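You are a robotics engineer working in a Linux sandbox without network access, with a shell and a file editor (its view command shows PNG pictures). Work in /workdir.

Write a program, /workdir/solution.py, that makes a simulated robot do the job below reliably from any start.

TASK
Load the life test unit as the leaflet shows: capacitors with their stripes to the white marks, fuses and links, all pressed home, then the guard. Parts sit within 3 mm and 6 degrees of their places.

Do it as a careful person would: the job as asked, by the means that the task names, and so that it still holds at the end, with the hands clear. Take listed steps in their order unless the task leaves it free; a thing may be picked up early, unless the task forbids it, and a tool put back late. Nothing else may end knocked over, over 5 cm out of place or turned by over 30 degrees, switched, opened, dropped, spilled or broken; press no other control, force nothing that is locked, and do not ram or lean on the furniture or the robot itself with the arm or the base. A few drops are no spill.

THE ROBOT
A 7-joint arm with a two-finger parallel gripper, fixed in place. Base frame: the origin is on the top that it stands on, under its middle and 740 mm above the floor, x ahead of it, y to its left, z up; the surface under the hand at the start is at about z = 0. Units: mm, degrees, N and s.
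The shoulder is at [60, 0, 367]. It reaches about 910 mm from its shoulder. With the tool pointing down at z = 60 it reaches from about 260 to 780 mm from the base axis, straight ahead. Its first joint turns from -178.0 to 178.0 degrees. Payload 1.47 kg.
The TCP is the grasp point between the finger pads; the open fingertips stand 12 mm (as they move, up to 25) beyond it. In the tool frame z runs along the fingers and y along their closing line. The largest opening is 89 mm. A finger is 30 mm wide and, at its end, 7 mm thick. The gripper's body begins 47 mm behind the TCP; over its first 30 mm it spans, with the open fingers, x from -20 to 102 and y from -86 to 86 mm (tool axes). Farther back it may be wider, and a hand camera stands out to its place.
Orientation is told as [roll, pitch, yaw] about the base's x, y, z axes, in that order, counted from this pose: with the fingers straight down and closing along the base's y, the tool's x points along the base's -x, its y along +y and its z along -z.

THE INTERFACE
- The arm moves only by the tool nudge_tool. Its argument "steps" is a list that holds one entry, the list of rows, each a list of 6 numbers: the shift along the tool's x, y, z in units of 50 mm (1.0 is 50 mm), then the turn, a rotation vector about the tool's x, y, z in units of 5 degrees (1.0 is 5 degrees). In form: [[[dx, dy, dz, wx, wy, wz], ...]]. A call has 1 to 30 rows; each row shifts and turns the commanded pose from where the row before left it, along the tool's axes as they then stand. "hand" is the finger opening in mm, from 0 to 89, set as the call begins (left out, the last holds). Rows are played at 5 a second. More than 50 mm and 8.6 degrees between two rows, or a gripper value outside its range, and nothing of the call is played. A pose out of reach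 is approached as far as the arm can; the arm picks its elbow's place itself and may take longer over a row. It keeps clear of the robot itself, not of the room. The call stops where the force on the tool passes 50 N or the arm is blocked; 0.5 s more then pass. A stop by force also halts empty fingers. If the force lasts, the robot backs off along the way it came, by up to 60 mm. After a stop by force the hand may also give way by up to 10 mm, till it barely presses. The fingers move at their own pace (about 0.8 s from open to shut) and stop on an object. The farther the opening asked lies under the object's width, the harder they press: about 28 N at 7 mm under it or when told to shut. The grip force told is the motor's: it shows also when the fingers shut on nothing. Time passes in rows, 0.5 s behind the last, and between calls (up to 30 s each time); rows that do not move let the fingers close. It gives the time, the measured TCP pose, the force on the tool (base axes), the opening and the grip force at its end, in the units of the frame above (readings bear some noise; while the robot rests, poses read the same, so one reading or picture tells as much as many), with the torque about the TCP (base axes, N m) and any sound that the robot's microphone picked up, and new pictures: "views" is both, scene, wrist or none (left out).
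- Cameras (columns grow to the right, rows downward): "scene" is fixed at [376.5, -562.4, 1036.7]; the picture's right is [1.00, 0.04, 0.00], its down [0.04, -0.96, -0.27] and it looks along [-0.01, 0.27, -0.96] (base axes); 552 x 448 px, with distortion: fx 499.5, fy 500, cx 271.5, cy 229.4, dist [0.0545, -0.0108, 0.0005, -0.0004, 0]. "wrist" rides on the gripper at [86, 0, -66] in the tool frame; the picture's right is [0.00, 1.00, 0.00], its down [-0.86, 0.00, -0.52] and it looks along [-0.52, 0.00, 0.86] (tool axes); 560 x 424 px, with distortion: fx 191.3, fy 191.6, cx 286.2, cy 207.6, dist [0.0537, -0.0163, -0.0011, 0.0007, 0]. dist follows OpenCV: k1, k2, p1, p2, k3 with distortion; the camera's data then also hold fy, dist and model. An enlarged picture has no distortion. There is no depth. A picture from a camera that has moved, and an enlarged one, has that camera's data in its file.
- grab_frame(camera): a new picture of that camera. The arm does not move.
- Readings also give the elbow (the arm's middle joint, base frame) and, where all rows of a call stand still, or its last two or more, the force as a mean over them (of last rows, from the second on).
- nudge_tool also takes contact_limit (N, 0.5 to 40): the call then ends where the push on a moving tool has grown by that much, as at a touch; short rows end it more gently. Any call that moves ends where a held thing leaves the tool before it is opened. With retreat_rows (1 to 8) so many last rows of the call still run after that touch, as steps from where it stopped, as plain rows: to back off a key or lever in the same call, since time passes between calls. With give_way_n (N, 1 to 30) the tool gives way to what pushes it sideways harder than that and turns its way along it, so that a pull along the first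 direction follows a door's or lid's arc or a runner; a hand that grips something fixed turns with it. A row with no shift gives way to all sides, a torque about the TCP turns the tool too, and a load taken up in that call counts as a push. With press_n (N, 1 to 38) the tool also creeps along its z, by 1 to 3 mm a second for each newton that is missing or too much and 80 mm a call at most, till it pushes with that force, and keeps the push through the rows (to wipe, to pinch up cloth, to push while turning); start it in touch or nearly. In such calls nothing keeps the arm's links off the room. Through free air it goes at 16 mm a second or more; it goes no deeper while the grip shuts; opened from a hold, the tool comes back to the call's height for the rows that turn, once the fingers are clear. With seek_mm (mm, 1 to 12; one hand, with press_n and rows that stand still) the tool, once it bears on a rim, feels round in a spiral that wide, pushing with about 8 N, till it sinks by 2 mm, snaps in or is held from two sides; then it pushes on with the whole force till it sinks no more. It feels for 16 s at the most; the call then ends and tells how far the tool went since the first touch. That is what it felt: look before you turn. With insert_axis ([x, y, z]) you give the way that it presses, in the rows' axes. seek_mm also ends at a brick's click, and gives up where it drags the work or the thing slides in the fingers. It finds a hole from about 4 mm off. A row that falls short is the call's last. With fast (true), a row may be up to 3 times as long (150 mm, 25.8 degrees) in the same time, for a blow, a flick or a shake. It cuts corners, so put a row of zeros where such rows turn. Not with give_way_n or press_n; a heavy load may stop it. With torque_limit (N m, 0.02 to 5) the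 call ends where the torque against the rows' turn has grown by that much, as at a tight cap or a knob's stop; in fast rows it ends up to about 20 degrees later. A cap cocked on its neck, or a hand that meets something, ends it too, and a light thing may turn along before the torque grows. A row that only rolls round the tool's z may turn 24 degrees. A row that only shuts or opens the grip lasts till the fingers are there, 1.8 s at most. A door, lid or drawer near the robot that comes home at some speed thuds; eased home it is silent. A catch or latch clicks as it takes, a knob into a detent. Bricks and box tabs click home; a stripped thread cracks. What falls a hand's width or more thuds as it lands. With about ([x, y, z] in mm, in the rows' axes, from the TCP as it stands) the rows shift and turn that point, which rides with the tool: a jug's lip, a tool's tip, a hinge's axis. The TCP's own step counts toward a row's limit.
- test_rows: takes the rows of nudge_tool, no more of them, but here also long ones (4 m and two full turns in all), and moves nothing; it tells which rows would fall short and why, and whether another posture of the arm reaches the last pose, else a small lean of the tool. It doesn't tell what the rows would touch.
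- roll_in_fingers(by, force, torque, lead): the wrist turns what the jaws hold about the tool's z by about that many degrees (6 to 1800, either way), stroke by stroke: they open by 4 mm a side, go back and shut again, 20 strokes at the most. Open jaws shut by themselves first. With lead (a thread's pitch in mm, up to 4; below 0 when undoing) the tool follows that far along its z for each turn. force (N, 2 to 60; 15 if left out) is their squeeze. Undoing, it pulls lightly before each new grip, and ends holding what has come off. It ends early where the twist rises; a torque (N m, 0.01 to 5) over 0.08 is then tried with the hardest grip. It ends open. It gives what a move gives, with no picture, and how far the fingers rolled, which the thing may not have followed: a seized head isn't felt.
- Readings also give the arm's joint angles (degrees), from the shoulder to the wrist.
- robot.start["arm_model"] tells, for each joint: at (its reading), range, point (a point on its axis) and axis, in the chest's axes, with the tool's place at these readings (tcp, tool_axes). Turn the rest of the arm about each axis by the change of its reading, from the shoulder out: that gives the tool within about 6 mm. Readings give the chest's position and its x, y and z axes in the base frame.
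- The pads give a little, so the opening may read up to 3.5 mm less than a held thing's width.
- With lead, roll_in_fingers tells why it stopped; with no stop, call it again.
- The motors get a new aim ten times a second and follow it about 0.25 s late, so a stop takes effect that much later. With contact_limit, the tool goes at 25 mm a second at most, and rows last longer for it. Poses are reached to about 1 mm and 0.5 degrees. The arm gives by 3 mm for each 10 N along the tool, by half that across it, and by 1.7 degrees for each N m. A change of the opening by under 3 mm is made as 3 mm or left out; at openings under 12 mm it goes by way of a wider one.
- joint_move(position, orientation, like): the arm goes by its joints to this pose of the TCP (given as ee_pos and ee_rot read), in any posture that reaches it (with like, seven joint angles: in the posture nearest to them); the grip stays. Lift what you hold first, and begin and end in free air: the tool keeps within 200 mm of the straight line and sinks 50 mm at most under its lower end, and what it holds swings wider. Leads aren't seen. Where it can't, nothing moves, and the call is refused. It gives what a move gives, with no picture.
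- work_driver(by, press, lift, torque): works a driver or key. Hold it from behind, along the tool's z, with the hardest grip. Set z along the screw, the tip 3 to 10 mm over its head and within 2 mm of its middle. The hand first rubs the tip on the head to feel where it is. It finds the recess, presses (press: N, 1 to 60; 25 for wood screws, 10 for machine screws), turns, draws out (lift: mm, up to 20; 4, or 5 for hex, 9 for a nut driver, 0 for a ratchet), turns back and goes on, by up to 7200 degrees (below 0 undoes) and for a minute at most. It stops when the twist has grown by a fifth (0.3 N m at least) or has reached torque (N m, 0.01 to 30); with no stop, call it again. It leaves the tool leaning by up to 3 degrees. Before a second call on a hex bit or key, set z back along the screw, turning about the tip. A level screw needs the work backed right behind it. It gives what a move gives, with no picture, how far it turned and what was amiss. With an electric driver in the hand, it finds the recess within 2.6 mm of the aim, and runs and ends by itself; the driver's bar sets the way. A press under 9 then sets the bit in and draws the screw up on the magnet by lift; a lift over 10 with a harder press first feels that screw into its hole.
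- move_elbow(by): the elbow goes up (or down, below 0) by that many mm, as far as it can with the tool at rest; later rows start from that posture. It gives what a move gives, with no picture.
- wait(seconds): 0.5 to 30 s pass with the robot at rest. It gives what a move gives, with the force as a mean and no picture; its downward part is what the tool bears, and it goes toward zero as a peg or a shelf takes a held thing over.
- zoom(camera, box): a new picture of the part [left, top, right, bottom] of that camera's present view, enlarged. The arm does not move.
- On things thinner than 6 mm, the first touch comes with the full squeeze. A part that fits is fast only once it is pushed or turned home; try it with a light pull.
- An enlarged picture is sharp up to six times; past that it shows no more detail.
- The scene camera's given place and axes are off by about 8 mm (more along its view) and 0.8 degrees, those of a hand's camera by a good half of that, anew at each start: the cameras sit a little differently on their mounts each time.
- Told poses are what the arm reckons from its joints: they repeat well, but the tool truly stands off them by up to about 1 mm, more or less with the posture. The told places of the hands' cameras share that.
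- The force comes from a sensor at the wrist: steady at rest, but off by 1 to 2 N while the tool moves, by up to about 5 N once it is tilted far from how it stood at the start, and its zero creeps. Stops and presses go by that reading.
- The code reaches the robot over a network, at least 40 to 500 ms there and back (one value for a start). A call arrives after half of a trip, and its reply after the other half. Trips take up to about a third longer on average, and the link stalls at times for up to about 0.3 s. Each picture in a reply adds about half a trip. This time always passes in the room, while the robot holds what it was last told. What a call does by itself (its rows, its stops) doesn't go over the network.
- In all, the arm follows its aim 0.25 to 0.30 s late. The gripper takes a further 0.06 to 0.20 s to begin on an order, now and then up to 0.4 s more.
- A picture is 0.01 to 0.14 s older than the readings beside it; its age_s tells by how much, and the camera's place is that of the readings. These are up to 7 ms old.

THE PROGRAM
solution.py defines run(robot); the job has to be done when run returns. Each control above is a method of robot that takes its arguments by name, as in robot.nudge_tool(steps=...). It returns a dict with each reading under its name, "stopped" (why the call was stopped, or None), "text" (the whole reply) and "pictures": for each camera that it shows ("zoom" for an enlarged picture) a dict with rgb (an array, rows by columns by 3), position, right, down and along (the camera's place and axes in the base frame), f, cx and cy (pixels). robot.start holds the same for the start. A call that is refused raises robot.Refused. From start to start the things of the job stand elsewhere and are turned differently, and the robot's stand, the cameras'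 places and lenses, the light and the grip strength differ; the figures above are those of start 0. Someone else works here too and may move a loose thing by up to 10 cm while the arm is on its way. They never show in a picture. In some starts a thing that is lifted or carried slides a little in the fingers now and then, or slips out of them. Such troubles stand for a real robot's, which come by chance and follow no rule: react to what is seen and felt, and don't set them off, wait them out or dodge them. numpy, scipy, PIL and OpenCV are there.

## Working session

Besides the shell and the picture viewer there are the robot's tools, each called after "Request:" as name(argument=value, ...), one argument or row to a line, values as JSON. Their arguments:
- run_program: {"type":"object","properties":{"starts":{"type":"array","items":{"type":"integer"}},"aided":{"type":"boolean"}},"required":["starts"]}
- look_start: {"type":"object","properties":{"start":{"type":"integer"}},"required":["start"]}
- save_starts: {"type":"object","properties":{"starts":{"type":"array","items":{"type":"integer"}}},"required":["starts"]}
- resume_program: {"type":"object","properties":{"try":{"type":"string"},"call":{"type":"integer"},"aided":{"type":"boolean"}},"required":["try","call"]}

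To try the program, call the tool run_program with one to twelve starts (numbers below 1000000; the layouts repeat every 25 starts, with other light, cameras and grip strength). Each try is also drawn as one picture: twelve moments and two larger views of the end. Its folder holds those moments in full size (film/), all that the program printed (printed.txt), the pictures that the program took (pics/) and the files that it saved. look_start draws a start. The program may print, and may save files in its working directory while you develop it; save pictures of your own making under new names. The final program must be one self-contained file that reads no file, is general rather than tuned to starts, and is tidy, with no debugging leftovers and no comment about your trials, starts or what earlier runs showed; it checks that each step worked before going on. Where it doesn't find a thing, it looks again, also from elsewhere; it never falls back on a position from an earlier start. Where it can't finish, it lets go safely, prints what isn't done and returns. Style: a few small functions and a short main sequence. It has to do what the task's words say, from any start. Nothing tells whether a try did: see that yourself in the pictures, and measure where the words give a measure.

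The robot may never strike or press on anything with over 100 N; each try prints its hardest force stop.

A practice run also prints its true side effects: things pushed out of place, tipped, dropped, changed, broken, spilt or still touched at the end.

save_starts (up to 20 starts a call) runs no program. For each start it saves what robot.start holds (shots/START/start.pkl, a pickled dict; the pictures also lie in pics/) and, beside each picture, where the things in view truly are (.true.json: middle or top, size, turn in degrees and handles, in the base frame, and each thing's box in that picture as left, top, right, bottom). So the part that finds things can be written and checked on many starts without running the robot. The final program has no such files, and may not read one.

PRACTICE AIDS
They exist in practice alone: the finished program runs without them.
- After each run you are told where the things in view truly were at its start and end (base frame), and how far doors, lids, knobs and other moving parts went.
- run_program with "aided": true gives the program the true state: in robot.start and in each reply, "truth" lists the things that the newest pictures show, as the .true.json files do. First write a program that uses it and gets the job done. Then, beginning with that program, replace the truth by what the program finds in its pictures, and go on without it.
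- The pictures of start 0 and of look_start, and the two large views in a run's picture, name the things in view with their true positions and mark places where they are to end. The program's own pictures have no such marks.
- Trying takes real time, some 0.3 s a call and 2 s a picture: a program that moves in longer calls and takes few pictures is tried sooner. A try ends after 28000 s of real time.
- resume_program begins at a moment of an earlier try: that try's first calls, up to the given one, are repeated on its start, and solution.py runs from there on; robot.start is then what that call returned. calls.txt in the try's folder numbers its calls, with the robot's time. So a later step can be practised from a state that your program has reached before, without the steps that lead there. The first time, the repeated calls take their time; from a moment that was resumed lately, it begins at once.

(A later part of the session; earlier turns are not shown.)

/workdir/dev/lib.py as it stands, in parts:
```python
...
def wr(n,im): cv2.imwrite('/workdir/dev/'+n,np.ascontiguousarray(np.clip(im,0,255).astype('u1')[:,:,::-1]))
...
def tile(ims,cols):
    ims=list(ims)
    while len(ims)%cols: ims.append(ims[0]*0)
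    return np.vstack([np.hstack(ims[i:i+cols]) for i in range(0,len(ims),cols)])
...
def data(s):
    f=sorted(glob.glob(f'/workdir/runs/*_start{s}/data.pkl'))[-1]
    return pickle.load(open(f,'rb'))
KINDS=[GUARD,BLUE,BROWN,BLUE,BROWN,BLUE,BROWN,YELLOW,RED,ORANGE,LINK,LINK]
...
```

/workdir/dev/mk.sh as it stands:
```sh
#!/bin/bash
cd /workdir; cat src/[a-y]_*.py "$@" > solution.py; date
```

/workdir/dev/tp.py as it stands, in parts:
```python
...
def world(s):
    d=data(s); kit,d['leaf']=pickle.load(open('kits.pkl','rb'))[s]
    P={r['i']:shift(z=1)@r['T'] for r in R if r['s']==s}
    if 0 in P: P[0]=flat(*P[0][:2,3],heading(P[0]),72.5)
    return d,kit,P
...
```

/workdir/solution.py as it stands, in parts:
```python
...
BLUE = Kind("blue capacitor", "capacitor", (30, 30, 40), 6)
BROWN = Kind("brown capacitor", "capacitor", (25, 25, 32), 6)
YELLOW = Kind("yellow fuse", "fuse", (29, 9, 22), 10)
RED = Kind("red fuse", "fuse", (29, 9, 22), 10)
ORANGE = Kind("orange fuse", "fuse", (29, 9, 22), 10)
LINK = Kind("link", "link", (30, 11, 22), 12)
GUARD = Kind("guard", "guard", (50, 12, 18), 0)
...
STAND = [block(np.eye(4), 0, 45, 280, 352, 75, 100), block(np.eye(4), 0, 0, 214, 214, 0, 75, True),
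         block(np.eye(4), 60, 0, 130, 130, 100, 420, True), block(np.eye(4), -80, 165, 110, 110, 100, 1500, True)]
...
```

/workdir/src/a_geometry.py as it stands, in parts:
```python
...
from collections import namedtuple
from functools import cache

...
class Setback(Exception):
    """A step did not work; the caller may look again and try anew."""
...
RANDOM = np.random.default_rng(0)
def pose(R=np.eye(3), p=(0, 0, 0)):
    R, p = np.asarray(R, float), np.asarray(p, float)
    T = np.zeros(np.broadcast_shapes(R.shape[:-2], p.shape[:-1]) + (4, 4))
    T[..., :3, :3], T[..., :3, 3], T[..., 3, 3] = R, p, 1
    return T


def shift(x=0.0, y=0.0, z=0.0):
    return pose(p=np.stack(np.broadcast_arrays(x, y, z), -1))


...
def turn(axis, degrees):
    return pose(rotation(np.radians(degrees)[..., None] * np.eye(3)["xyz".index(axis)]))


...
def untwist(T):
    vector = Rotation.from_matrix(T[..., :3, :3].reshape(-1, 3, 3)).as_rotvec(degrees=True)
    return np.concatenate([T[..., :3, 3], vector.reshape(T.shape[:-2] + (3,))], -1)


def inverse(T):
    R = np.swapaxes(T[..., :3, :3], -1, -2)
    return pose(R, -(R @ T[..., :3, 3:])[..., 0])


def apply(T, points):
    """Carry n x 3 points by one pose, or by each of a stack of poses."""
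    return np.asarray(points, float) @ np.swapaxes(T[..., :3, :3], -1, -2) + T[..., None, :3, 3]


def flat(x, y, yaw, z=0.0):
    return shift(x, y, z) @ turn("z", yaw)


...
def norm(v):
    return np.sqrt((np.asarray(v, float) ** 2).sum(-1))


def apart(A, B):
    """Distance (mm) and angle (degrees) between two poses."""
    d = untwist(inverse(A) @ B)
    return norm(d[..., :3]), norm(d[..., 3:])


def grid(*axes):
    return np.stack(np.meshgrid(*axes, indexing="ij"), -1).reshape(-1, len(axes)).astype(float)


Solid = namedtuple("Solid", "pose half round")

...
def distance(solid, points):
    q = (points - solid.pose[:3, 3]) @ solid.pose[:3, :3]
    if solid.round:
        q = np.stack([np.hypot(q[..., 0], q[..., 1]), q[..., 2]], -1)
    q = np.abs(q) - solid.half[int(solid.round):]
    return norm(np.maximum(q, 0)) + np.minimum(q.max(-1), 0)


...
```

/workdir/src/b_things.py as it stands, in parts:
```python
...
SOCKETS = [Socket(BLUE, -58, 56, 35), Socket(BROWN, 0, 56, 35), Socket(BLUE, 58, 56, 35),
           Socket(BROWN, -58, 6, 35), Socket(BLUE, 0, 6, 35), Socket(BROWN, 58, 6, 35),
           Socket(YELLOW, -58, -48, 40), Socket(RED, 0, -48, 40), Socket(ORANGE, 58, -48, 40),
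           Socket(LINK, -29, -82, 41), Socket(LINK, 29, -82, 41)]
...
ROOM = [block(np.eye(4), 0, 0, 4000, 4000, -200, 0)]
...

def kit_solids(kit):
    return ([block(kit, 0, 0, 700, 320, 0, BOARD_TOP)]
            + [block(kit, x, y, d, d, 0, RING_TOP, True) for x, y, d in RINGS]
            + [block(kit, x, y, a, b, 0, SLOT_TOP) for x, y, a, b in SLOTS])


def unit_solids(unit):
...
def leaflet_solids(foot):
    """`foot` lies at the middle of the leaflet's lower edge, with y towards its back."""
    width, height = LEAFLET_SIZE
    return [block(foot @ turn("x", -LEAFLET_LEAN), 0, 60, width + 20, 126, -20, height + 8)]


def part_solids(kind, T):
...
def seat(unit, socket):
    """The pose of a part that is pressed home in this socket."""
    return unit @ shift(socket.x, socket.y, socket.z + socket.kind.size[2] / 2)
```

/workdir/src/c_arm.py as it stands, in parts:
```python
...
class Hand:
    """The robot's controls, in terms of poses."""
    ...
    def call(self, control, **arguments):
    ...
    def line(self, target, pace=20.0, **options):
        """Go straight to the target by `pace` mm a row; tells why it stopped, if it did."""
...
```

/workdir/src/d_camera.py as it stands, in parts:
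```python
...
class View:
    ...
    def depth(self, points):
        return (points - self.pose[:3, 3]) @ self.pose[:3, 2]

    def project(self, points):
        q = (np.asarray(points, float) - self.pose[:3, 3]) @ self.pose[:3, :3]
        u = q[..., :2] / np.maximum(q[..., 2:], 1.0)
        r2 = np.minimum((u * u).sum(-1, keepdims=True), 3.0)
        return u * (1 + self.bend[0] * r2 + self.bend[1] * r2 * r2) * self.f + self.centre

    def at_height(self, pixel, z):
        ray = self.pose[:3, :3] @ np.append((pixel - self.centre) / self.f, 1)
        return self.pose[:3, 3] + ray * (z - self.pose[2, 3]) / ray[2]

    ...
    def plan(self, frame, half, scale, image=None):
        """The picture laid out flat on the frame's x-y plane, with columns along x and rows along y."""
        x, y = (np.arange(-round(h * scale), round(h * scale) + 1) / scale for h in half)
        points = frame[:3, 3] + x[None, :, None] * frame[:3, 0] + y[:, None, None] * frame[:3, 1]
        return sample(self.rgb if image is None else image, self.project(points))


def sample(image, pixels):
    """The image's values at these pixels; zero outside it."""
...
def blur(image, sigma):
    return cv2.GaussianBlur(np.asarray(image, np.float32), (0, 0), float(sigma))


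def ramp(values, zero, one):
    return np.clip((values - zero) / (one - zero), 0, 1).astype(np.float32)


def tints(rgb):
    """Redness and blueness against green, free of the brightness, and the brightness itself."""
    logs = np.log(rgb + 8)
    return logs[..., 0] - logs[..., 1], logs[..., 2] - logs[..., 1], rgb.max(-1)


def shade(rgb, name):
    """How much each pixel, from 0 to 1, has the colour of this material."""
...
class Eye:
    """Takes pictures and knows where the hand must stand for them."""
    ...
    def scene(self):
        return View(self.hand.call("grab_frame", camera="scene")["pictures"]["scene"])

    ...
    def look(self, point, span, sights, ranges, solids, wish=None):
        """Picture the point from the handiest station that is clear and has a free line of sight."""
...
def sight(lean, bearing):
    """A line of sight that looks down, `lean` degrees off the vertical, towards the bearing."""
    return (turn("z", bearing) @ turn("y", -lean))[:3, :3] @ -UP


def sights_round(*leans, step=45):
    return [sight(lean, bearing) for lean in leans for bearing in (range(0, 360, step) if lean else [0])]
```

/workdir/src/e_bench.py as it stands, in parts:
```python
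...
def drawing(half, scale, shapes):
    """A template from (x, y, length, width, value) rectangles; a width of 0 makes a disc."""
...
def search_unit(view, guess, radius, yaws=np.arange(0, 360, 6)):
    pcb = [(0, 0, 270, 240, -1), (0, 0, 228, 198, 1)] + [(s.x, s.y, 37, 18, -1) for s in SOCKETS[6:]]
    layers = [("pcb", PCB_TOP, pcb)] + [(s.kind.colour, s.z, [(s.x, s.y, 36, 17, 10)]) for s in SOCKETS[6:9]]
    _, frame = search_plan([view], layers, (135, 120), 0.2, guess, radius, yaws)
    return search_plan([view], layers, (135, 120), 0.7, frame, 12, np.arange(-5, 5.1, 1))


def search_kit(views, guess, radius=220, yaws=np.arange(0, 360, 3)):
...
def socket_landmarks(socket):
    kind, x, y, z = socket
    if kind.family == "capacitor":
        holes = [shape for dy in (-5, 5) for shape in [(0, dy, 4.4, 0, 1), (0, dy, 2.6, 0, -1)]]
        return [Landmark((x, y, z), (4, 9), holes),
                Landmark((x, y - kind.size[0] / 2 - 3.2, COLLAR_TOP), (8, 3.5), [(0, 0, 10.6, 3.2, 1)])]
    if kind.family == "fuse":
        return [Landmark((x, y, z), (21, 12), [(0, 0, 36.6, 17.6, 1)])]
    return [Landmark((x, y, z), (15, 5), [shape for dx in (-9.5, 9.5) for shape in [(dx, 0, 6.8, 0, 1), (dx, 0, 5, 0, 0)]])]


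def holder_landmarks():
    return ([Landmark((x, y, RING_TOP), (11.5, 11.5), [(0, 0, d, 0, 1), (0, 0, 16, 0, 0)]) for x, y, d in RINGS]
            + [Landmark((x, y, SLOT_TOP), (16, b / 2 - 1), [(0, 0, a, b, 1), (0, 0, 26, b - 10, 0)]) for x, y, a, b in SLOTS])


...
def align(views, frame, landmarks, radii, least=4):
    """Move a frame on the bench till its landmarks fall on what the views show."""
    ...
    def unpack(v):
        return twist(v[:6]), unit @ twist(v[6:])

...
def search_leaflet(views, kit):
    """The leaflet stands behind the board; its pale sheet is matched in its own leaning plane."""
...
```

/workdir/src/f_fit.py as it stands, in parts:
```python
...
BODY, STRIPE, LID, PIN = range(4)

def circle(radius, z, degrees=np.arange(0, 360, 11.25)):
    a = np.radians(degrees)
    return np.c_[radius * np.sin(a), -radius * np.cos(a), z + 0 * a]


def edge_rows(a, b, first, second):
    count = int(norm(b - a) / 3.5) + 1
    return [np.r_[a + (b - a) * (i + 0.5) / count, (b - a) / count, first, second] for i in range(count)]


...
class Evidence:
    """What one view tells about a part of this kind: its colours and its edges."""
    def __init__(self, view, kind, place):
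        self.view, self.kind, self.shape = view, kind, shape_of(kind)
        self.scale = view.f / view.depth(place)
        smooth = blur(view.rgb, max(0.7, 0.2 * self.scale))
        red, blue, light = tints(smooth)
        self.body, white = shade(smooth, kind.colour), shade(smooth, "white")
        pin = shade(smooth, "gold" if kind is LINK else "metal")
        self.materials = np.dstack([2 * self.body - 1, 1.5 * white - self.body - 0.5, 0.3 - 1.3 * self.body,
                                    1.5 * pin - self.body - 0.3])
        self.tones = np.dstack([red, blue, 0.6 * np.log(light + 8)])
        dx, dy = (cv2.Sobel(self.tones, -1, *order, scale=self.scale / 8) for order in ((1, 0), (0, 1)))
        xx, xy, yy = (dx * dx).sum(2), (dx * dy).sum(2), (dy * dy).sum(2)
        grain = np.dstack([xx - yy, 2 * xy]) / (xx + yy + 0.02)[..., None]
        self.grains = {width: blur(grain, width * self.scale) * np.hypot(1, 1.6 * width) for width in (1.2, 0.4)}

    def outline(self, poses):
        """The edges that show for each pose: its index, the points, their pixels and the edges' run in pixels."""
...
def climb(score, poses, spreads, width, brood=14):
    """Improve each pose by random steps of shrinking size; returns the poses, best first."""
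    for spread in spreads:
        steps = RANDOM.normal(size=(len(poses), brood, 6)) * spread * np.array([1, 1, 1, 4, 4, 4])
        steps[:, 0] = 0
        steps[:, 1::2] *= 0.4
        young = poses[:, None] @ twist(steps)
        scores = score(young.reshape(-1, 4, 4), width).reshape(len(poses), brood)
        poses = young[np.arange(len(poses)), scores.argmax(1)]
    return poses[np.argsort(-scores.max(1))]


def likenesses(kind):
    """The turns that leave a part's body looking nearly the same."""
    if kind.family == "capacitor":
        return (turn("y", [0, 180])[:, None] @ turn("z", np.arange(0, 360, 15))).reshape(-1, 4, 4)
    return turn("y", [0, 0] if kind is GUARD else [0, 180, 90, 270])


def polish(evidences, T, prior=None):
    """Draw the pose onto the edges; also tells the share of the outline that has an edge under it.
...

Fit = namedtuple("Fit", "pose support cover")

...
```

```bash
cd /workdir; cat >> src/e_bench.py <<'E'
def silhouettes(view, solids, margin=0.0):
    """An image that is 1 where these solids stand in the view."""
    image = np.zeros(view.rgb.shape[:2], np.float32)
    for solid in solids:
        corners = np.vstack([circle(1, z) for z in (-1, 1)]) if solid.round else grid(*[np.linspace(-1, 1, 7)] * 3)
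        points = apply(solid.pose, corners * (solid.half + margin))
        points = points[view.depth(points) > 30]
        if len(points) > 3:
            cv2.fillConvexPoly(image, cv2.convexHull(view.project(points).round().astype(np.int32)), 1.0)
    return image


def spot_parts(views, kind, kit, others):
    """Places near the board that look like a part of this kind, with scores, best first; `others` are left out."""
    frame, half, scale = kit @ shift(0, 40, 72 if kind is GUARD else 19), (520, 300), 0.5
    size = {"capacitor": kind.size[0] + 2, "guard": 26}.get(kind.family, 22)
    core, rim = drawing((40, 40), scale, [(0, 0, size, 0, 1)]), drawing((40, 40), scale, [(0, 0, 78, 0, 1), (0, 0, 56, 0, 0)])
    total = cover = best = 0
    for view in views:
        smooth, shown = blur(view.rgb, 0.8), 1 - silhouettes(view, others, 1.5)
        mask, seen = (view.plan(frame, half, scale, image) for image in (shade(smooth, kind.colour) * shown, shown))
        inner, outer, known, round_known = (cv2.filter2D(image, -1, kernel / kernel.sum(), borderType=cv2.BORDER_CONSTANT)
                                            for image in (mask, seen) for kernel in (core, rim))
        score = inner - outer / np.maximum(round_known, 0.3) * known
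        if kind is BLUE:
            score = 2 * np.minimum(score, inner - 0.55 * known)
        if kind is LINK:
            gold = cv2.GaussianBlur(view.plan(frame, half, scale, shade(view.rgb, "gold") * shown), (0, 0), 2)
            score *= 0.6 + 0.6 * ramp(cv2.dilate(gold, np.ones((21, 21))), 0.02, 0.12)
        total, cover, best = total + score, cover + known, np.maximum(best, score)
    scores = blur((total / np.maximum(cover, 1) + best) / 2, 1)
    rows, columns = np.nonzero((scores == cv2.dilate(scores, np.ones((13, 13)))) & (scores > 0.1))
    order = np.argsort(-scores[rows, columns])
    places = apply(frame, np.c_[columns / scale - half[0], rows / scale - half[1], 0 * rows])
    return places[order], scores[rows, columns][order]


E
python - <<'E'
s=open('/workdir/src/f_fit.py').read()
a=s.index('def circle('); b=s.index('def edge_rows')
c=s[a:b]; s=s[:a]+s[b:]
open('/workdir/src/f_fit.py','w').write(s)
s=open('/workdir/src/a_geometry.py').read()
s=s.replace('Solid = namedtuple',c+'Solid = namedtuple')
open('/workdir/src/a_geometry.py','w').write(s)
E
cd dev; cat > ts.py <<'E'
from lib import *
from multiprocessing import Pool
cv2.setNumThreads(1)
K=pickle.load(open('kits.pkl','rb'))
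def one(s):
    d=data(s); vs=[unpack(v,d['mount'],d['gains']) for v in d['survey']]; t0=time.time(); kit,leaf=K[s]
    fixed=unit_solids(d['unit'])[:7]+leaflet_solids(leaf)+STAND; out=[]; ims=[]
    for kind in (GUARD,BLUE,BROWN,YELLOW,RED,ORANGE,LINK):
        tr=np.array([t['centre'] for (t,_),k in zip(d['close'],KINDS) if k is kind],float)
        P,sc=spot_parts(vs,kind,kit,fixed+(kit_solids(kit)[1:] if kind is LINK else []))
        if kind is GUARD:
            t=d['close'][0][0]; g=part_solids(GUARD,flat(*t['centre'][:2],t['yaw'],72.5)); fixed=fixed+g[:1]
        D=norm(P[:,None,:2]-tr[:,:2]) if len(P) else np.zeros((0,len(tr)))
        rk=[int(np.argmax(D[:,j]<18)) if (D[:,j]<18).any() else -1 for j in range(len(tr))]
        false=[i for i in range(len(P)) if D[i].min()>=18]
        if min(rk)<0 or max(rk)>=len(tr):
            out.append(f"{kind.colour}-{kind.family[:3]} ranks {rk} true {[round(float(sc[r]),2) for r in rk if r>=0]} false {sc[false[:3]]}")
            for p,tx in [(P[i],'F') for i in false[:1]]+[(tr[j],'T') for j in range(len(tr)) if rk[j]<0 or rk[j]>=len(tr)]:
                v=min(vs,key=lambda v:np.abs((v.project(p)-v.size/2)/v.size).max())
                im=cv2.resize(cv2.getRectSubPix(v.rgb,(110,110),tuple(v.project(p))),(190,190)); im=np.clip(im,0,255).astype('u1'); cv2.putText(im,f'{s} {kind.colour} {tx}',(2,12),0,.45,(255,0,255)); ims.append(im)
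    print(s,round(time.time()-t0,1),out,flush=True); return ims
wr('a.png',tile(sum(Pool(2).map(one,range(25)),[])[:70],10))
E
export OMP_NUM_THREADS=1 OPENBLAS_NUM_THREADS=1; python ts.py | sort -n
```

```text
0 3.4 ['blue-cap ranks [4, 1, 7] true [0.31, 0.38, 0.28] false [0.38 0.37 0.34]']
1 3.4 ['blue-cap ranks [5, 4, -1] true [0.36, 0.37] false [0.43 0.43 0.38]', 'white-lin ranks [0, 2] true [1.08, 0.43] false [0.45 0.4  0.4 ]']
2 3.3 ['blue-cap ranks [1, 7, 2] true [0.51, 0.32, 0.49] false [0.55 0.39 0.38]']
3 3.3 ['blue-cap ranks [9, 5, 4] true [0.32, 0.4, 0.4] false [0.43 0.43 0.42]']
4 3.5 ['blue-cap ranks [1, 3, 2] true [0.62, 0.52, 0.62] false [0.75 0.5  0.47]', 'white-lin ranks [3, 0] true [0.39, 0.53] false [0.53 0.46 0.36]']
5 3.4 ['blue-cap ranks [1, 3, 2] true [0.31, 0.2, 0.28] false [0.37 0.17 0.17]', 'red-fus ranks [1] true [0.62] false [0.88 0.42 0.25]']
6 3.4 ['blue-cap ranks [26, 19, 0] true [0.17, 0.23, 0.62] false [0.45 0.44 0.44]']
7 3.4 []
8 3.3 ['blue-cap ranks [0, -1, -1] true [0.55] false [0.53 0.34 0.34]']
9 3.4 ['blue-cap ranks [4, 1, 3] true [0.28, 0.42, 0.3] false [0.45 0.32 0.15]']
10 3.3 ['blue-cap ranks [1, 3, 2] true [0.61, 0.41, 0.57] false [0.63 0.39 0.38]']
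11 3.3 ['blue-cap ranks [1, 0, 3] true [0.52, 0.65, 0.42] false [0.48 0.41 0.41]', 'white-lin ranks [0, 10] true [1.0, 0.55] false [0.79 0.69 0.69]']
12 3.3 ['blue-cap ranks [5, 3, 0] true [0.11, 0.23, 0.29] false [0.28 0.24 0.21]', 'white-lin ranks [2, 0] true [0.65, 1.03] false [0.71 0.62 0.58]']
13 3.3 ['blue-cap ranks [0, -1, 2] true [0.38, 0.25] false [0.27 0.24 0.21]']
14 3.3 ['blue-cap ranks [4, 0, 3] true [0.17, 0.51, 0.18] false [0.25 0.25 0.14]', 'white-lin ranks [0, 4] true [1.04, 0.57] false [0.73 0.62 0.61]']
15 3.4 ['blue-cap ranks [0, -1, 3] true [0.51, 0.36] false [0.48 0.41 0.27]']
16 3.3 ['blue-cap ranks [2, -1, 4] true [0.48, 0.29] false [0.59 0.54 0.34]', 'yellow-fus ranks [2] true [0.5] false [0.72 0.71 0.25]', 'white-lin ranks [2, 0] true [0.51, 1.18] false [0.58 0.39 0.38]']
17 3.2 ['blue-cap ranks [1, 9, 0] true [0.35, 0.15, 0.48] false [0.29 0.23 0.22]']
18 3.2 ['blue-cap ranks [1, 14, 5] true [0.52, 0.17, 0.36] false [0.56 0.38 0.37]']
19 3.4 ['yellow-fus ranks [2] true [0.15] false [0.67 0.66]']
20 3.4 ['blue-cap ranks [5, 11, 0] true [0.28, 0.2, 0.44] false [0.39 0.38 0.33]', 'white-lin ranks [0, 2] true [1.07, 0.73] false [0.81 0.71 0.7 ]']
21 3.4 ['blue-cap ranks [10, 0, 6] true [0.25, 0.54, 0.32] false [0.51 0.42 0.39]', 'white-lin ranks [2, 0] true [0.56, 0.99] false [0.62 0.4  0.37]']
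22 3.4 ['blue-cap ranks [5, -1, -1] true [0.21] false [0.39 0.34 0.34]']
23 3.3 ['blue-cap ranks [0, -1, -1] true [0.37] false [0.28 0.26 0.23]']
24 3.3 ['blue-cap ranks [3, 0, 2] true [0.39, 0.78, 0.47] false [0.56 0.37 0.22]']
```

View /workdir/dev/a.png

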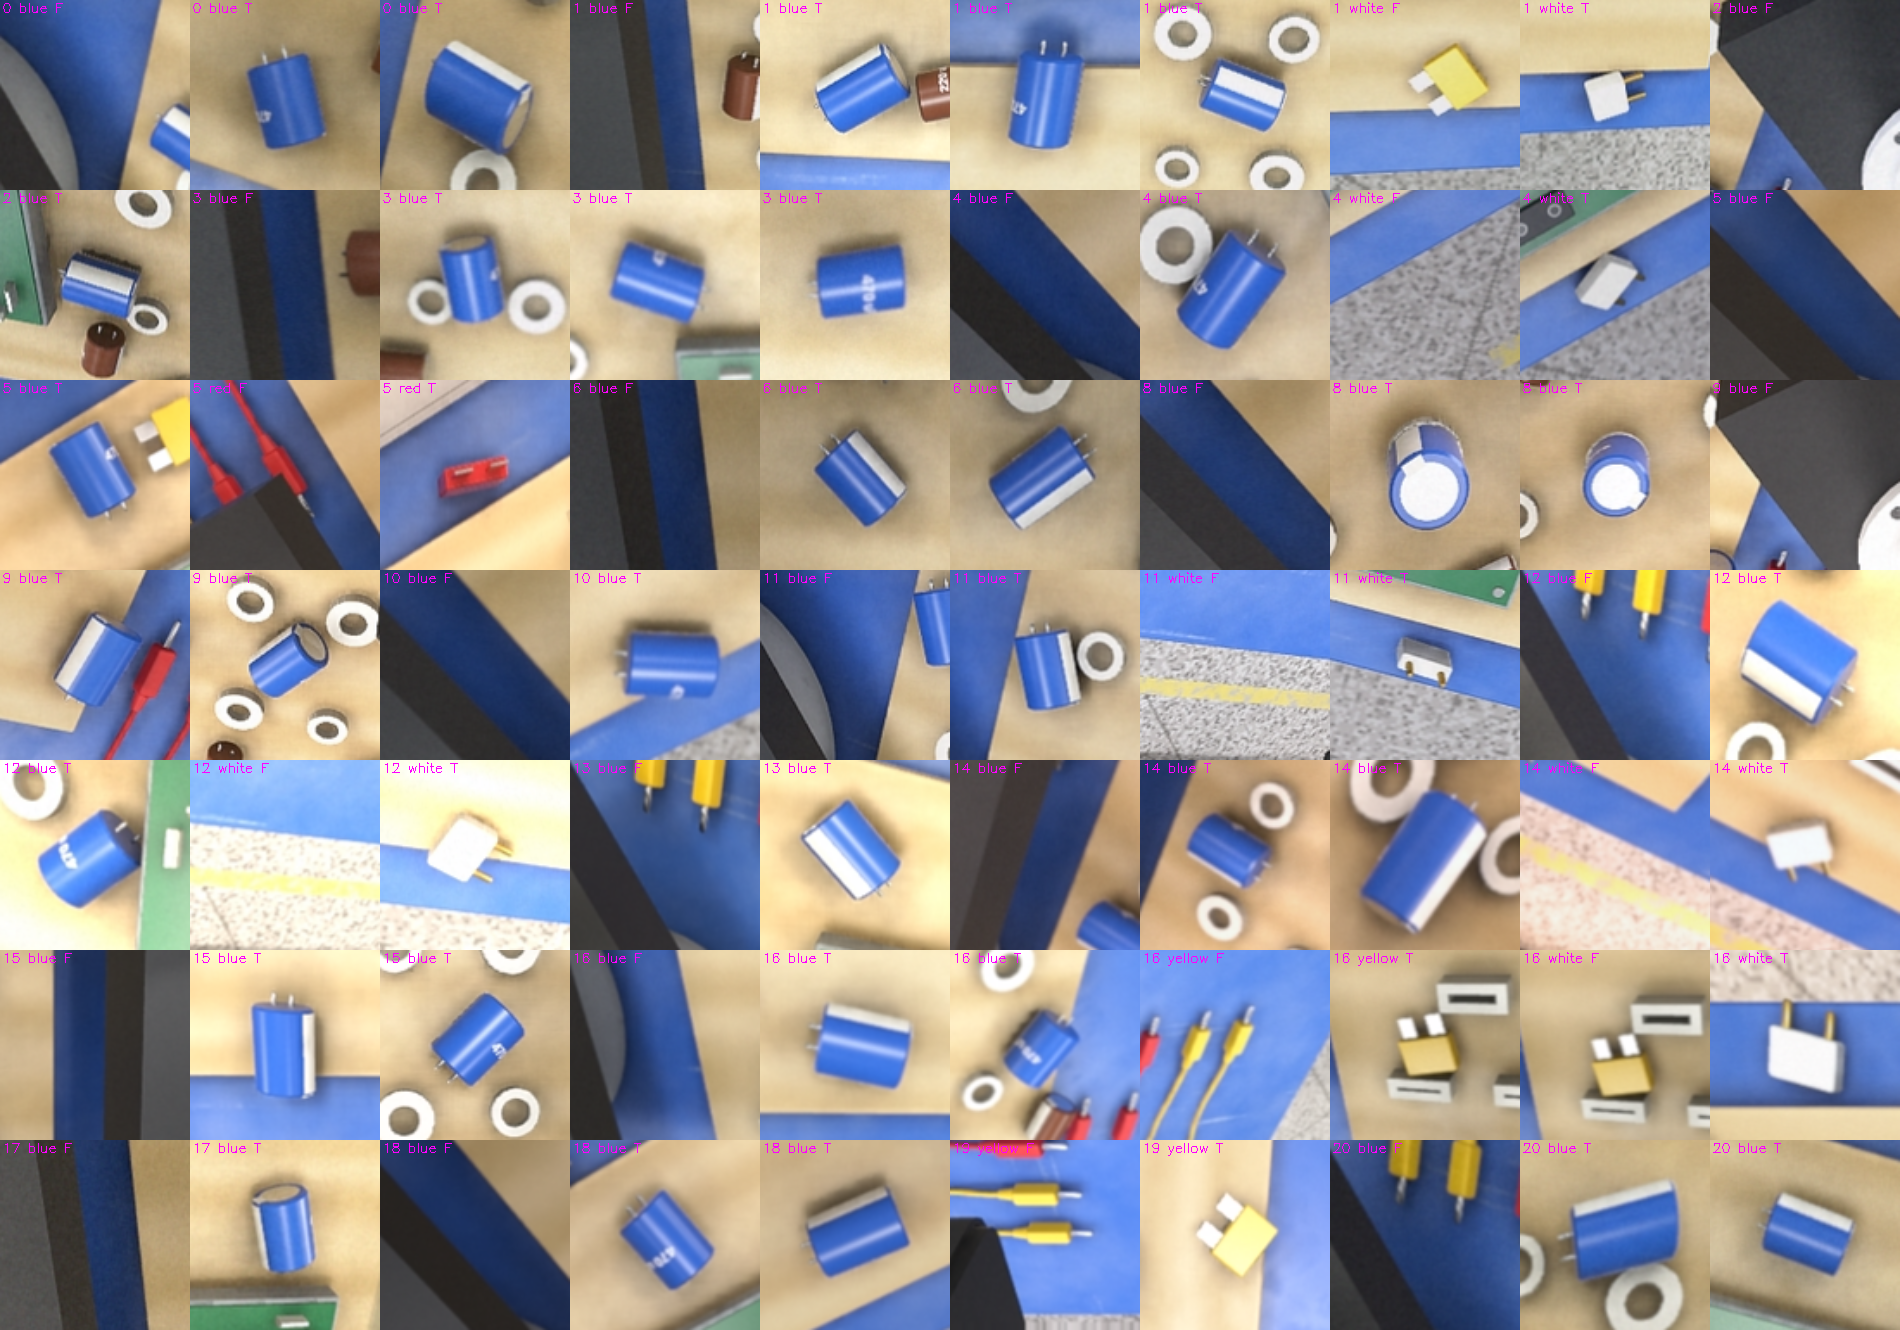

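```bash
cd /workdir; python - <<'E'
s=open('src/e_bench.py').read()
a=s.index('def spot_parts')
s=s[:a]+'''def part_mask(view, kind, kit):
    """The pixels of this kind's colour; off the board a blue one has to be bluer than the table, and not in shade."""
    smooth = blur(view.rgb, 0.8)
    mask = shade(smooth, kind.colour)
    if kind is not BLUE:
        return mask
    board, (red, blue, light) = silhouettes(view, kit_solids(kit)[:1], -2), tints(smooth)
    table = (mask > 0.4) * (1 - board)
    usual_tint, usual_light = (blur(image * table, 25) / (blur(table, 25) + 1e-3) for image in (blue - red, light))
    return np.where(board > 0, ramp(mask, 0.2, 0.6), ramp(blue - red - usual_tint, 0.08, 0.3) * ramp(light - usual_light, -60, -30))


def spot_parts(views, kind, kit, others):
    """Places near the board that look like a part of this kind, with scores, best first; `others` are left out."""
    frame, half, scale = kit @ shift(0, 40, 72 if kind is GUARD else 19), (520, 300), 0.5
    size = {"capacitor": kind.size[0] + 2, "guard": 26}.get(kind.family, 22)
    core, rim = drawing((40, 40), scale, [(0, 0, size, 0, 1)]), drawing((40, 40), scale, [(0, 0, 78, 0, 1), (0, 0, 56, 0, 0)])
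    total = cover = best = 0
    for view in views:
        shown = 1 - silhouettes(view, others, 1.5)
        mask, seen = (view.plan(frame, half, scale, image) for image in (part_mask(view, kind, kit) * shown, shown))
        inner, outer, known, round_known = (cv2.filter2D(image, -1, kernel / kernel.sum(), borderType=cv2.BORDER_CONSTANT)
                                            for image in (mask, seen) for kernel in (core, rim))
        score = inner - outer / np.maximum(round_known, 0.3) * known
        if kind is LINK:
            gold = blur(view.plan(frame, half, scale, shade(view.rgb, "gold") * shown), 2)
            score *= 0.6 + 0.6 * ramp(cv2.dilate(gold, np.ones((21, 21))), 0.02, 0.12)
        total, cover, best = total + score, cover + known, np.maximum(best, score)
    scores = blur((total / np.maximum(cover, 1) + best) / 2, 1)
    rows, columns = np.nonzero((scores == cv2.dilate(scores, np.ones((13, 13)))) & (scores > 0.08))
    places = apply(frame, np.c_[columns / scale - half[0], rows / scale - half[1], 0 * rows])
    scores = scores[rows, columns] * (1 - 0.6 * ramp(distance(kit_solids(kit)[0], places * [1, 1, 0]), 30, 60))
    return places[np.argsort(-scores)], np.sort(scores)[::-1]


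'''
s=s.replace("""        inner, outer, known, round_known = (cv2.filter2D(image, -1, kernel / kernel.sum(), borderType=cv2.BORDER_CONSTANT)
                                            for image in (mask, seen) for kernel in (core, rim))""","""        inner, outer, known, round_known = (cv2.filter2D(image, -1, kernel / kernel.sum(), borderType=cv2.BORDER_CONSTANT)
                                            for image in (mask, seen) for kernel in (core, rim))""")
open('src/e_bench.py','w').write(s)
E
cd dev; export OMP_NUM_THREADS=1 OPENBLAS_NUM_THREADS=1; python ts.py | sort -n | grep -v '\[\]$'
```

```text
1 3.7 ['white-lin ranks [0, 2] true [1.08, 0.43] false [0.45 0.38 0.37]']
4 3.7 ['white-lin ranks [2, 0] true [0.39, 0.53] false [0.46 0.36 0.33]']
5 3.7 ['red-fus ranks [1] true [0.62] false [0.88 0.23 0.17]']
11 3.7 ['white-lin ranks [0, 2] true [1.0, 0.49] false [0.49 0.46 0.45]']
14 3.7 ['white-lin ranks [0, 2] true [1.04, 0.57] false [0.62 0.55 0.51]']
16 3.7 ['white-lin ranks [2, 0] true [0.51, 1.18] false [0.58 0.36 0.34]']
19 3.7 ['yellow-fus ranks [2] true [0.15] false [0.27 0.27]']
21 3.7 ['white-lin ranks [2, 0] true [0.56, 0.99] false [0.62 0.4  0.36]']
22 3.7 ['blue-cap ranks [0, 3, 1] true [0.85, 0.33, 0.77] false [0.39 0.31 0.17]']
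```

```bash
cd /workdir; python - <<'E'
s=open('src/f_fit.py').read()
s=s.replace('''    return turn("y", [0, 0] if kind is GUARD else [0, 180, 90, 270])''','''    return turn("y", [0, 90, 180, 270])''')
s=s.replace('''    """Improve each pose by random steps of shrinking size; returns the poses, best first."""''','''    """Improve each pose by random steps of shrinking size; returns the poses and scores, best first."""''')
s=s.replace("    return poses[np.argsort(-scores.max(1))]\n","    return poses[np.argsort(-scores.max(1))], np.sort(scores.max(1))[::-1]\n")
s=s.replace('''        self.tones = np''','''        if kind.family == "fuse":
            self.materials[..., BODY] = np.maximum(self.materials[..., BODY], ramp(light, 235, 248) - 1.05)
        self.tones = np''')
a=s.index('Fit = namedtuple')
s=s[:a]+'''Fit = namedtuple("Fit", "pose support colour margin")


def colour_share(evidence, T):
    """How much of the body that faces the camera has the part's colour."""
    skin = evidence.shape.skin
    eye = apply(inverse(T), [evidence.view.pose[:3, 3]])
    areas = np.maximum(((eye - skin[:, :3]) * skin[:, 3:6]).sum(1), 0) * (skin[:, 6] == BODY)
    return np.average(sample(evidence.body, evidence.view.project(apply(T, skin[:, :3]))), weights=areas)


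def fit_part(views, kind, place, radius):
    """A part near this place, in any attitude, from two or more views; `margin` is its lead over the reversed pose."""
    evidences = [Evidence(view, kind, place) for view in views]

    def score(poses, width):
        return sum(evidence.score(poses, width) for evidence in evidences)

    offsets = grid(*[np.arange(-radius, radius + 1, 2.0)] * 2, np.arange(-20, 21, 2.0))
    mass = sum(sample(blur(e.body, 7 * e.scale), e.view.project(place + offsets)) for e in evidences)
    middle = place + offsets[(mass / len(views) - 0.15 * (norm(offsets) / radius) ** 2).argmax()]
    poses = pose(Rotation.random(1200, RANDOM).as_matrix(), middle + 2.5 * RANDOM.normal(size=(1200, 3)))
    poses, _ = climb(score, poses[np.argsort(-score(poses, 1.2))[:30]], np.geomspace(3.5, 1.2, 9), 1.2)
    for count, width, spreads in ((8, 1.2, np.geomspace(1.5, 0.5, 7)), (4, 0.4, np.geomspace(0.8, 0.25, 7))):
        twins = poses[:count, None] @ likenesses(kind)
        scores = score(twins.reshape(-1, 4, 4), width).reshape(count, 2, -1)
        twins = twins.reshape(count, 2, -1, 4, 4)[np.arange(count)[:, None], [0, 1], scores.argmax(2)]
        poses, scores = climb(score, twins.reshape(-1, 4, 4), spreads, width)
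    reverse = scores[poses[:, :3, 2] @ poses[0, :3, 2] < 0.5]
    T, support = polish(evidences, poses[0])
    return Fit(T, support, np.array([colour_share(e, T) for e in evidences]), scores[0] - reverse.max(initial=-999))


def refit(view, kind, T, prior, spread):
    """Follow a known part in one view; `prior` gives residuals that hold what one view can't tell."""
    evidence = Evidence(view, kind, T[:3, 3])

    def score(poses, width):
        return evidence.score(poses, width) - 2 * (prior(poses) ** 2).sum(1)

    poses, _ = climb(score, np.repeat(T[None], 10, 0), np.geomspace(spread, 0.6, 10), 1.2)
    poses, _ = climb(score, poses[:4], np.geomspace(0.6, 0.2, 5), 0.4)
    T, support = polish([evidence], poses[0], prior)
    return Fit(T, support[0], colour_share(evidence, T), 0)


'''
open('src/f_fit.py','w').write(s)
E
cat > src/h_bench.py <<'E'
# ---------------------------------------------------------------- what is where

class Part:
    def __init__(self, kind, T):
        self.kind, self.pose = kind, T


class Bench:
    """The robot's picture of the bench, and the looks that keep it true."""

    def __init__(self, hand, eye):
        self.hand, self.eye = hand, eye
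        self.unit = self.kit = self.leaflet = None
        self.parts, self.filled, self.views, self.rejected = [], [], [], []

    def floor(self):
        return ROOM + kit_solids(self.kit)[:1]

    def obstacles(self, but=None):
        fitted = [Part(socket.kind, seat(self.unit, socket)) for socket in self.filled]
        return (kit_solids(self.kit)[1:] + unit_solids(self.unit) + leaflet_solids(self.leaflet) + STAND
                + [solid for part in self.parts + fitted if part is not but for solid in part_solids(part.kind, part.pose)])

    def solids(self, but=None):
        return self.floor() + self.obstacles(but)

    def glance(self):
        """Rough places of the unit, the board and the leaflet from the scene camera."""
        view = self.eye.scene()
        score, self.unit = search_unit(view, flat(*view.at_height(view.centre, 0)[:2], 0), 450)
        if score < 0.3:
            raise Setback("the unit is not in the scene picture")
        self.kit = search_kit([view], self.unit)[1]
        self.leaflet = search_leaflet([view], self.kit)[1] @ shift(y=-25)

    def calibrate(self):
        views, seen = [], []

        def fresh(tools):
            return -np.minimum(np.min([apart(T, tools)[1] for T in seen], 0), 75) / 25 if seen else 0

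        for sights in [[sight(0, 0)]] + [[sight(28, bearing + d) for d in (-25, 0, 25)] for bearing in range(0, 360, 90)]:
            with suppress(Setback):
                views.append(self.eye.look(apply(self.unit, [(0, -10, 35)])[0], 215, sights, [240, 280], self.solids(), fresh))
                seen.append(self.hand.pose)
        self.eye.mount, self.unit, self.eye.gains = calibrate(views, self.unit)

    def survey(self, leans=(0, 15, 30), aside=0):
        """Picture the whole board and the table round it."""
        self.views, self.rejected = [], []
        for x, y in [(-280, -85), (-280, 150), (0, 150), (0, -85), (280, -85), (280, 150)]:
            with suppress(Setback):
                point = apply(self.kit, [(x + aside, y, 15)])[0]
                self.views.append(self.eye.look(point, 380, sights_round(*leans), [330, 400], self.solids()))
        if len(self.views) < 3:
            raise Setback("the board can't be looked over")
        kit = search_kit(self.views, self.kit, 110, np.arange(-12, 13, 3))[1]
        self.kit = align(self.views, kit, holder_landmarks(), (5, 2.5))
        self.leaflet = search_leaflet(self.views, self.kit)[1]

    def measure(self, kind, place, radius=16, but=None):
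        """Look at a part from several sides till its pose is sure."""
        views, used = [], []

        def fresh(tools):
            sights = place - (tools @ self.eye.on_tool)[:, :3, 3]
            return 25 * np.maximum(sights / norm(sights)[:, None] @ np.transpose(used) - 0.72, 0).max(1) if used else 0

        while len(views) < 5:
            views.append(self.eye.look(place, 50 + 2 * radius, sights_round(0, 15, 32, 45), [190, 240], self.solids(but), fresh))
            used.append((place - views[-1].pose[:3, 3]) / norm(place - views[-1].pose[:3, 3]))
            if len(views) < 2:
                continue
            fit = fit_part(views, kind, place, radius)
            good = (fit.support > 0.68) & (fit.colour > 0.3)
            note("measure", kind, fit, views)
            if good.sum() >= 2 and (fit.margin > 120 or kind is GUARD or len(views) > 3):
                return fit.pose @ turn("x", 180 * (kind is GUARD and fit.pose[2, 2] < 0))
            if not good.any() and (len(views) > 2 or fit.colour.max() < 0.2):
                break
        raise Setback(f"no {name_of(kind)} is there")

    def loose(self, kind):
        return [part for part in self.parts if part.kind is kind]

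    def lacking(self, kind):
        """How many parts of this kind are neither fitted nor known."""
        wanted = 1 if kind is GUARD else sum(socket.kind is kind and socket not in self.filled for socket in SOCKETS)
        return wanted - len(self.loose(kind))

    def find(self, kind):
        """Measure the likeliest places in the last survey till no part of this kind is lacking."""
        others = unit_solids(self.unit)[:7] + leaflet_solids(self.leaflet) + STAND
        others += [part_solids(part.kind, part.pose)[0] for part in self.parts]
        others += kit_solids(self.kit)[1:] * (kind is LINK)
        for place in spot_parts(self.views, kind, self.kit, others)[0][:self.lacking(kind) + 4]:
            taken = [part.pose[:3, 3] for part in self.parts if part.kind is not GUARD] + [p for k, p in self.rejected if k is kind]
            if self.lacking(kind) <= 0 or any(norm((place - p)[:2]) < 14 for p in taken):
                continue
            self.rejected.append((kind, place))
            with suppress(Setback):
                T = self.measure(kind, place)
                if all(norm(T[:3, 3] - part.pose[:3, 3]) > 8 for part in self.parts):
                    self.parts.append(Part(kind, T))

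    def find_unit(self):
        """Look at the unit anew, in case it has shifted."""
        landmarks = [mark for socket in SOCKETS if socket not in self.filled for mark in socket_landmarks(socket)]
        view = self.eye.look(apply(self.unit, [(0, -10, 35)])[0], 230, sights_round(0, 12), [250, 300], self.solids())
        self.unit = align([view], self.unit, landmarks, (3, 1.5), 1)
        return view


E
python - <<'E'
s=open('/workdir/src/a_geometry.py').read()
s=s.replace("from functools import cache","from contextlib import suppress\nfrom functools import cache")
open('/workdir/src/a_geometry.py','w').write(s)
s=open('/workdir/src/b_things.py').read()
s=s.replace("def kit_solids","def name_of(kind):\n    return f\"{kind.colour} {kind.family}\" if kind.family in (\"capacitor\", \"fuse\") else kind.family\n\n\ndef kit_solids")
open('/workdir/src/b_things.py','w').write(s)
E
cat > dev/note.py <<'E'
import time as _time, pickle as _pickle, traceback as _tb
np.set_printoptions(precision=2,suppress=True,linewidth=200)
_N={'n':0,'hand':None}
def _overlay(view,kind,T,size=240,span=62):
    e=Evidence(view,kind,T[:3,3]); _,_,px,run=e.outline(T[None]); c=view.project(T[:3,3]); k=size/(span*e.scale)
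    M=np.array([[k,0,size/2-k*c[0]],[0,k,size/2-k*c[1]]]); im=cv2.warpAffine(np.clip(view.rgb,0,255).astype('u1'),M,(size,size),flags=cv2.INTER_AREA)
    for p,r in zip(px,run):
        a,b=((p+s*r-c)*k+size/2 for s in (-.25,.25)); cv2.line(im,tuple(np.round(np.clip(a,-999,999)*16).astype(int)),tuple(np.round(np.clip(b,-999,999)*16).astype(int)),(0,255,0),1,cv2.LINE_AA,4)
    return im
def _fmt(a):
    if isinstance(a,Kind): return name_of(a)
    if isinstance(a,Fit): return f"at {a.pose[:3,3].round(1)} z{a.pose[:3,2].round(2)} sup {np.round(a.support,2)} col {np.round(a.colour,2)} mar {a.margin:.0f}"
    if isinstance(a,Socket): return f"socket{SOCKETS.index(a)}"
    if isinstance(a,(float,np.floating)): return f"{a:.2f}"
    if isinstance(a,np.ndarray) and a.shape==(4,4): return str(untwist(a).round(1))
    return str(a)
def note(*a):
    views=[v for x in a if isinstance(x,list) for v in x if isinstance(v,View)]
    a=[x for x in a if not(isinstance(x,list) and x and isinstance(x[0],View))]; tag=''
    if views:
        _N['n']+=1; tag=f"[{_N['n']:03d}]"; kind=[x for x in a if isinstance(x,Kind)]; fit=[x for x in a if isinstance(x,Fit)]
        im=np.hstack([_overlay(v,kind[0],fit[0].pose) if fit else np.clip(v.rgb,0,255).astype('u1') for v in views]).copy()
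        cv2.putText(im,f"{_N['n']} {a[0]}",(2,12),0,.42,(255,0,255),1,cv2.LINE_AA); cv2.imwrite(f"n{_N['n']:03d}.jpg",im[...,::-1])
    h=_N['hand']
    with open('log.txt','a') as f: f.write(f"t{h.reading['time']:.0f} c{_N.get('calls',0)} cpu{_time.process_time():.0f} {tag} "+' '.join(map(_fmt,a))+'\n')
_init,_call=Hand.__init__,Hand.call
def _i(self,robot): _init(self,robot); _N['hand']=self
def _c(self,control,**k):
    _N['calls']=_N.get('calls',0)+1
    return _call(self,control,**k)
Hand.__init__,Hand.call=_i,_c
E
cat > dev/e4.py <<'E'

def run(robot):
    hand=Hand(robot); eye=Eye(hand); b=Bench(hand,eye)
    hand.line(shift(z=max(0,380-hand.pose[2,3]))@hand.pose,40)
    b.glance(); b.calibrate(); note('cal',eye.mount,b.unit); b.survey(); note('kit',b.kit)
    for kind in (GUARD,BLUE,BROWN,YELLOW,RED,ORANGE,LINK):
        b.find(kind); note('found',kind,b.lacking(kind))
    v=b.find_unit(); note('unit',b.unit)
    truth=hand.call('grab_frame',camera='scene')['truth']
    _pickle.dump(dict(mount=eye.mount,gains=eye.gains,unit=b.unit,kit=b.kit,leaf=b.leaflet,parts=[(tuple(p.kind),p.pose) for p in b.parts],calls=_N['calls'],truth=truth),open('state.pkl','wb'))
    print('lacking',[name_of(k) for k in (GUARD,BLUE,BROWN,YELLOW,RED,ORANGE,LINK) if b.lacking(k)],'calls',_N['calls'])
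E
echo "def note(*a): pass" >> dev/lib.py
dev/mk.sh dev/note.py dev/e4.py
```

```text
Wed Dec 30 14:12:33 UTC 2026
```

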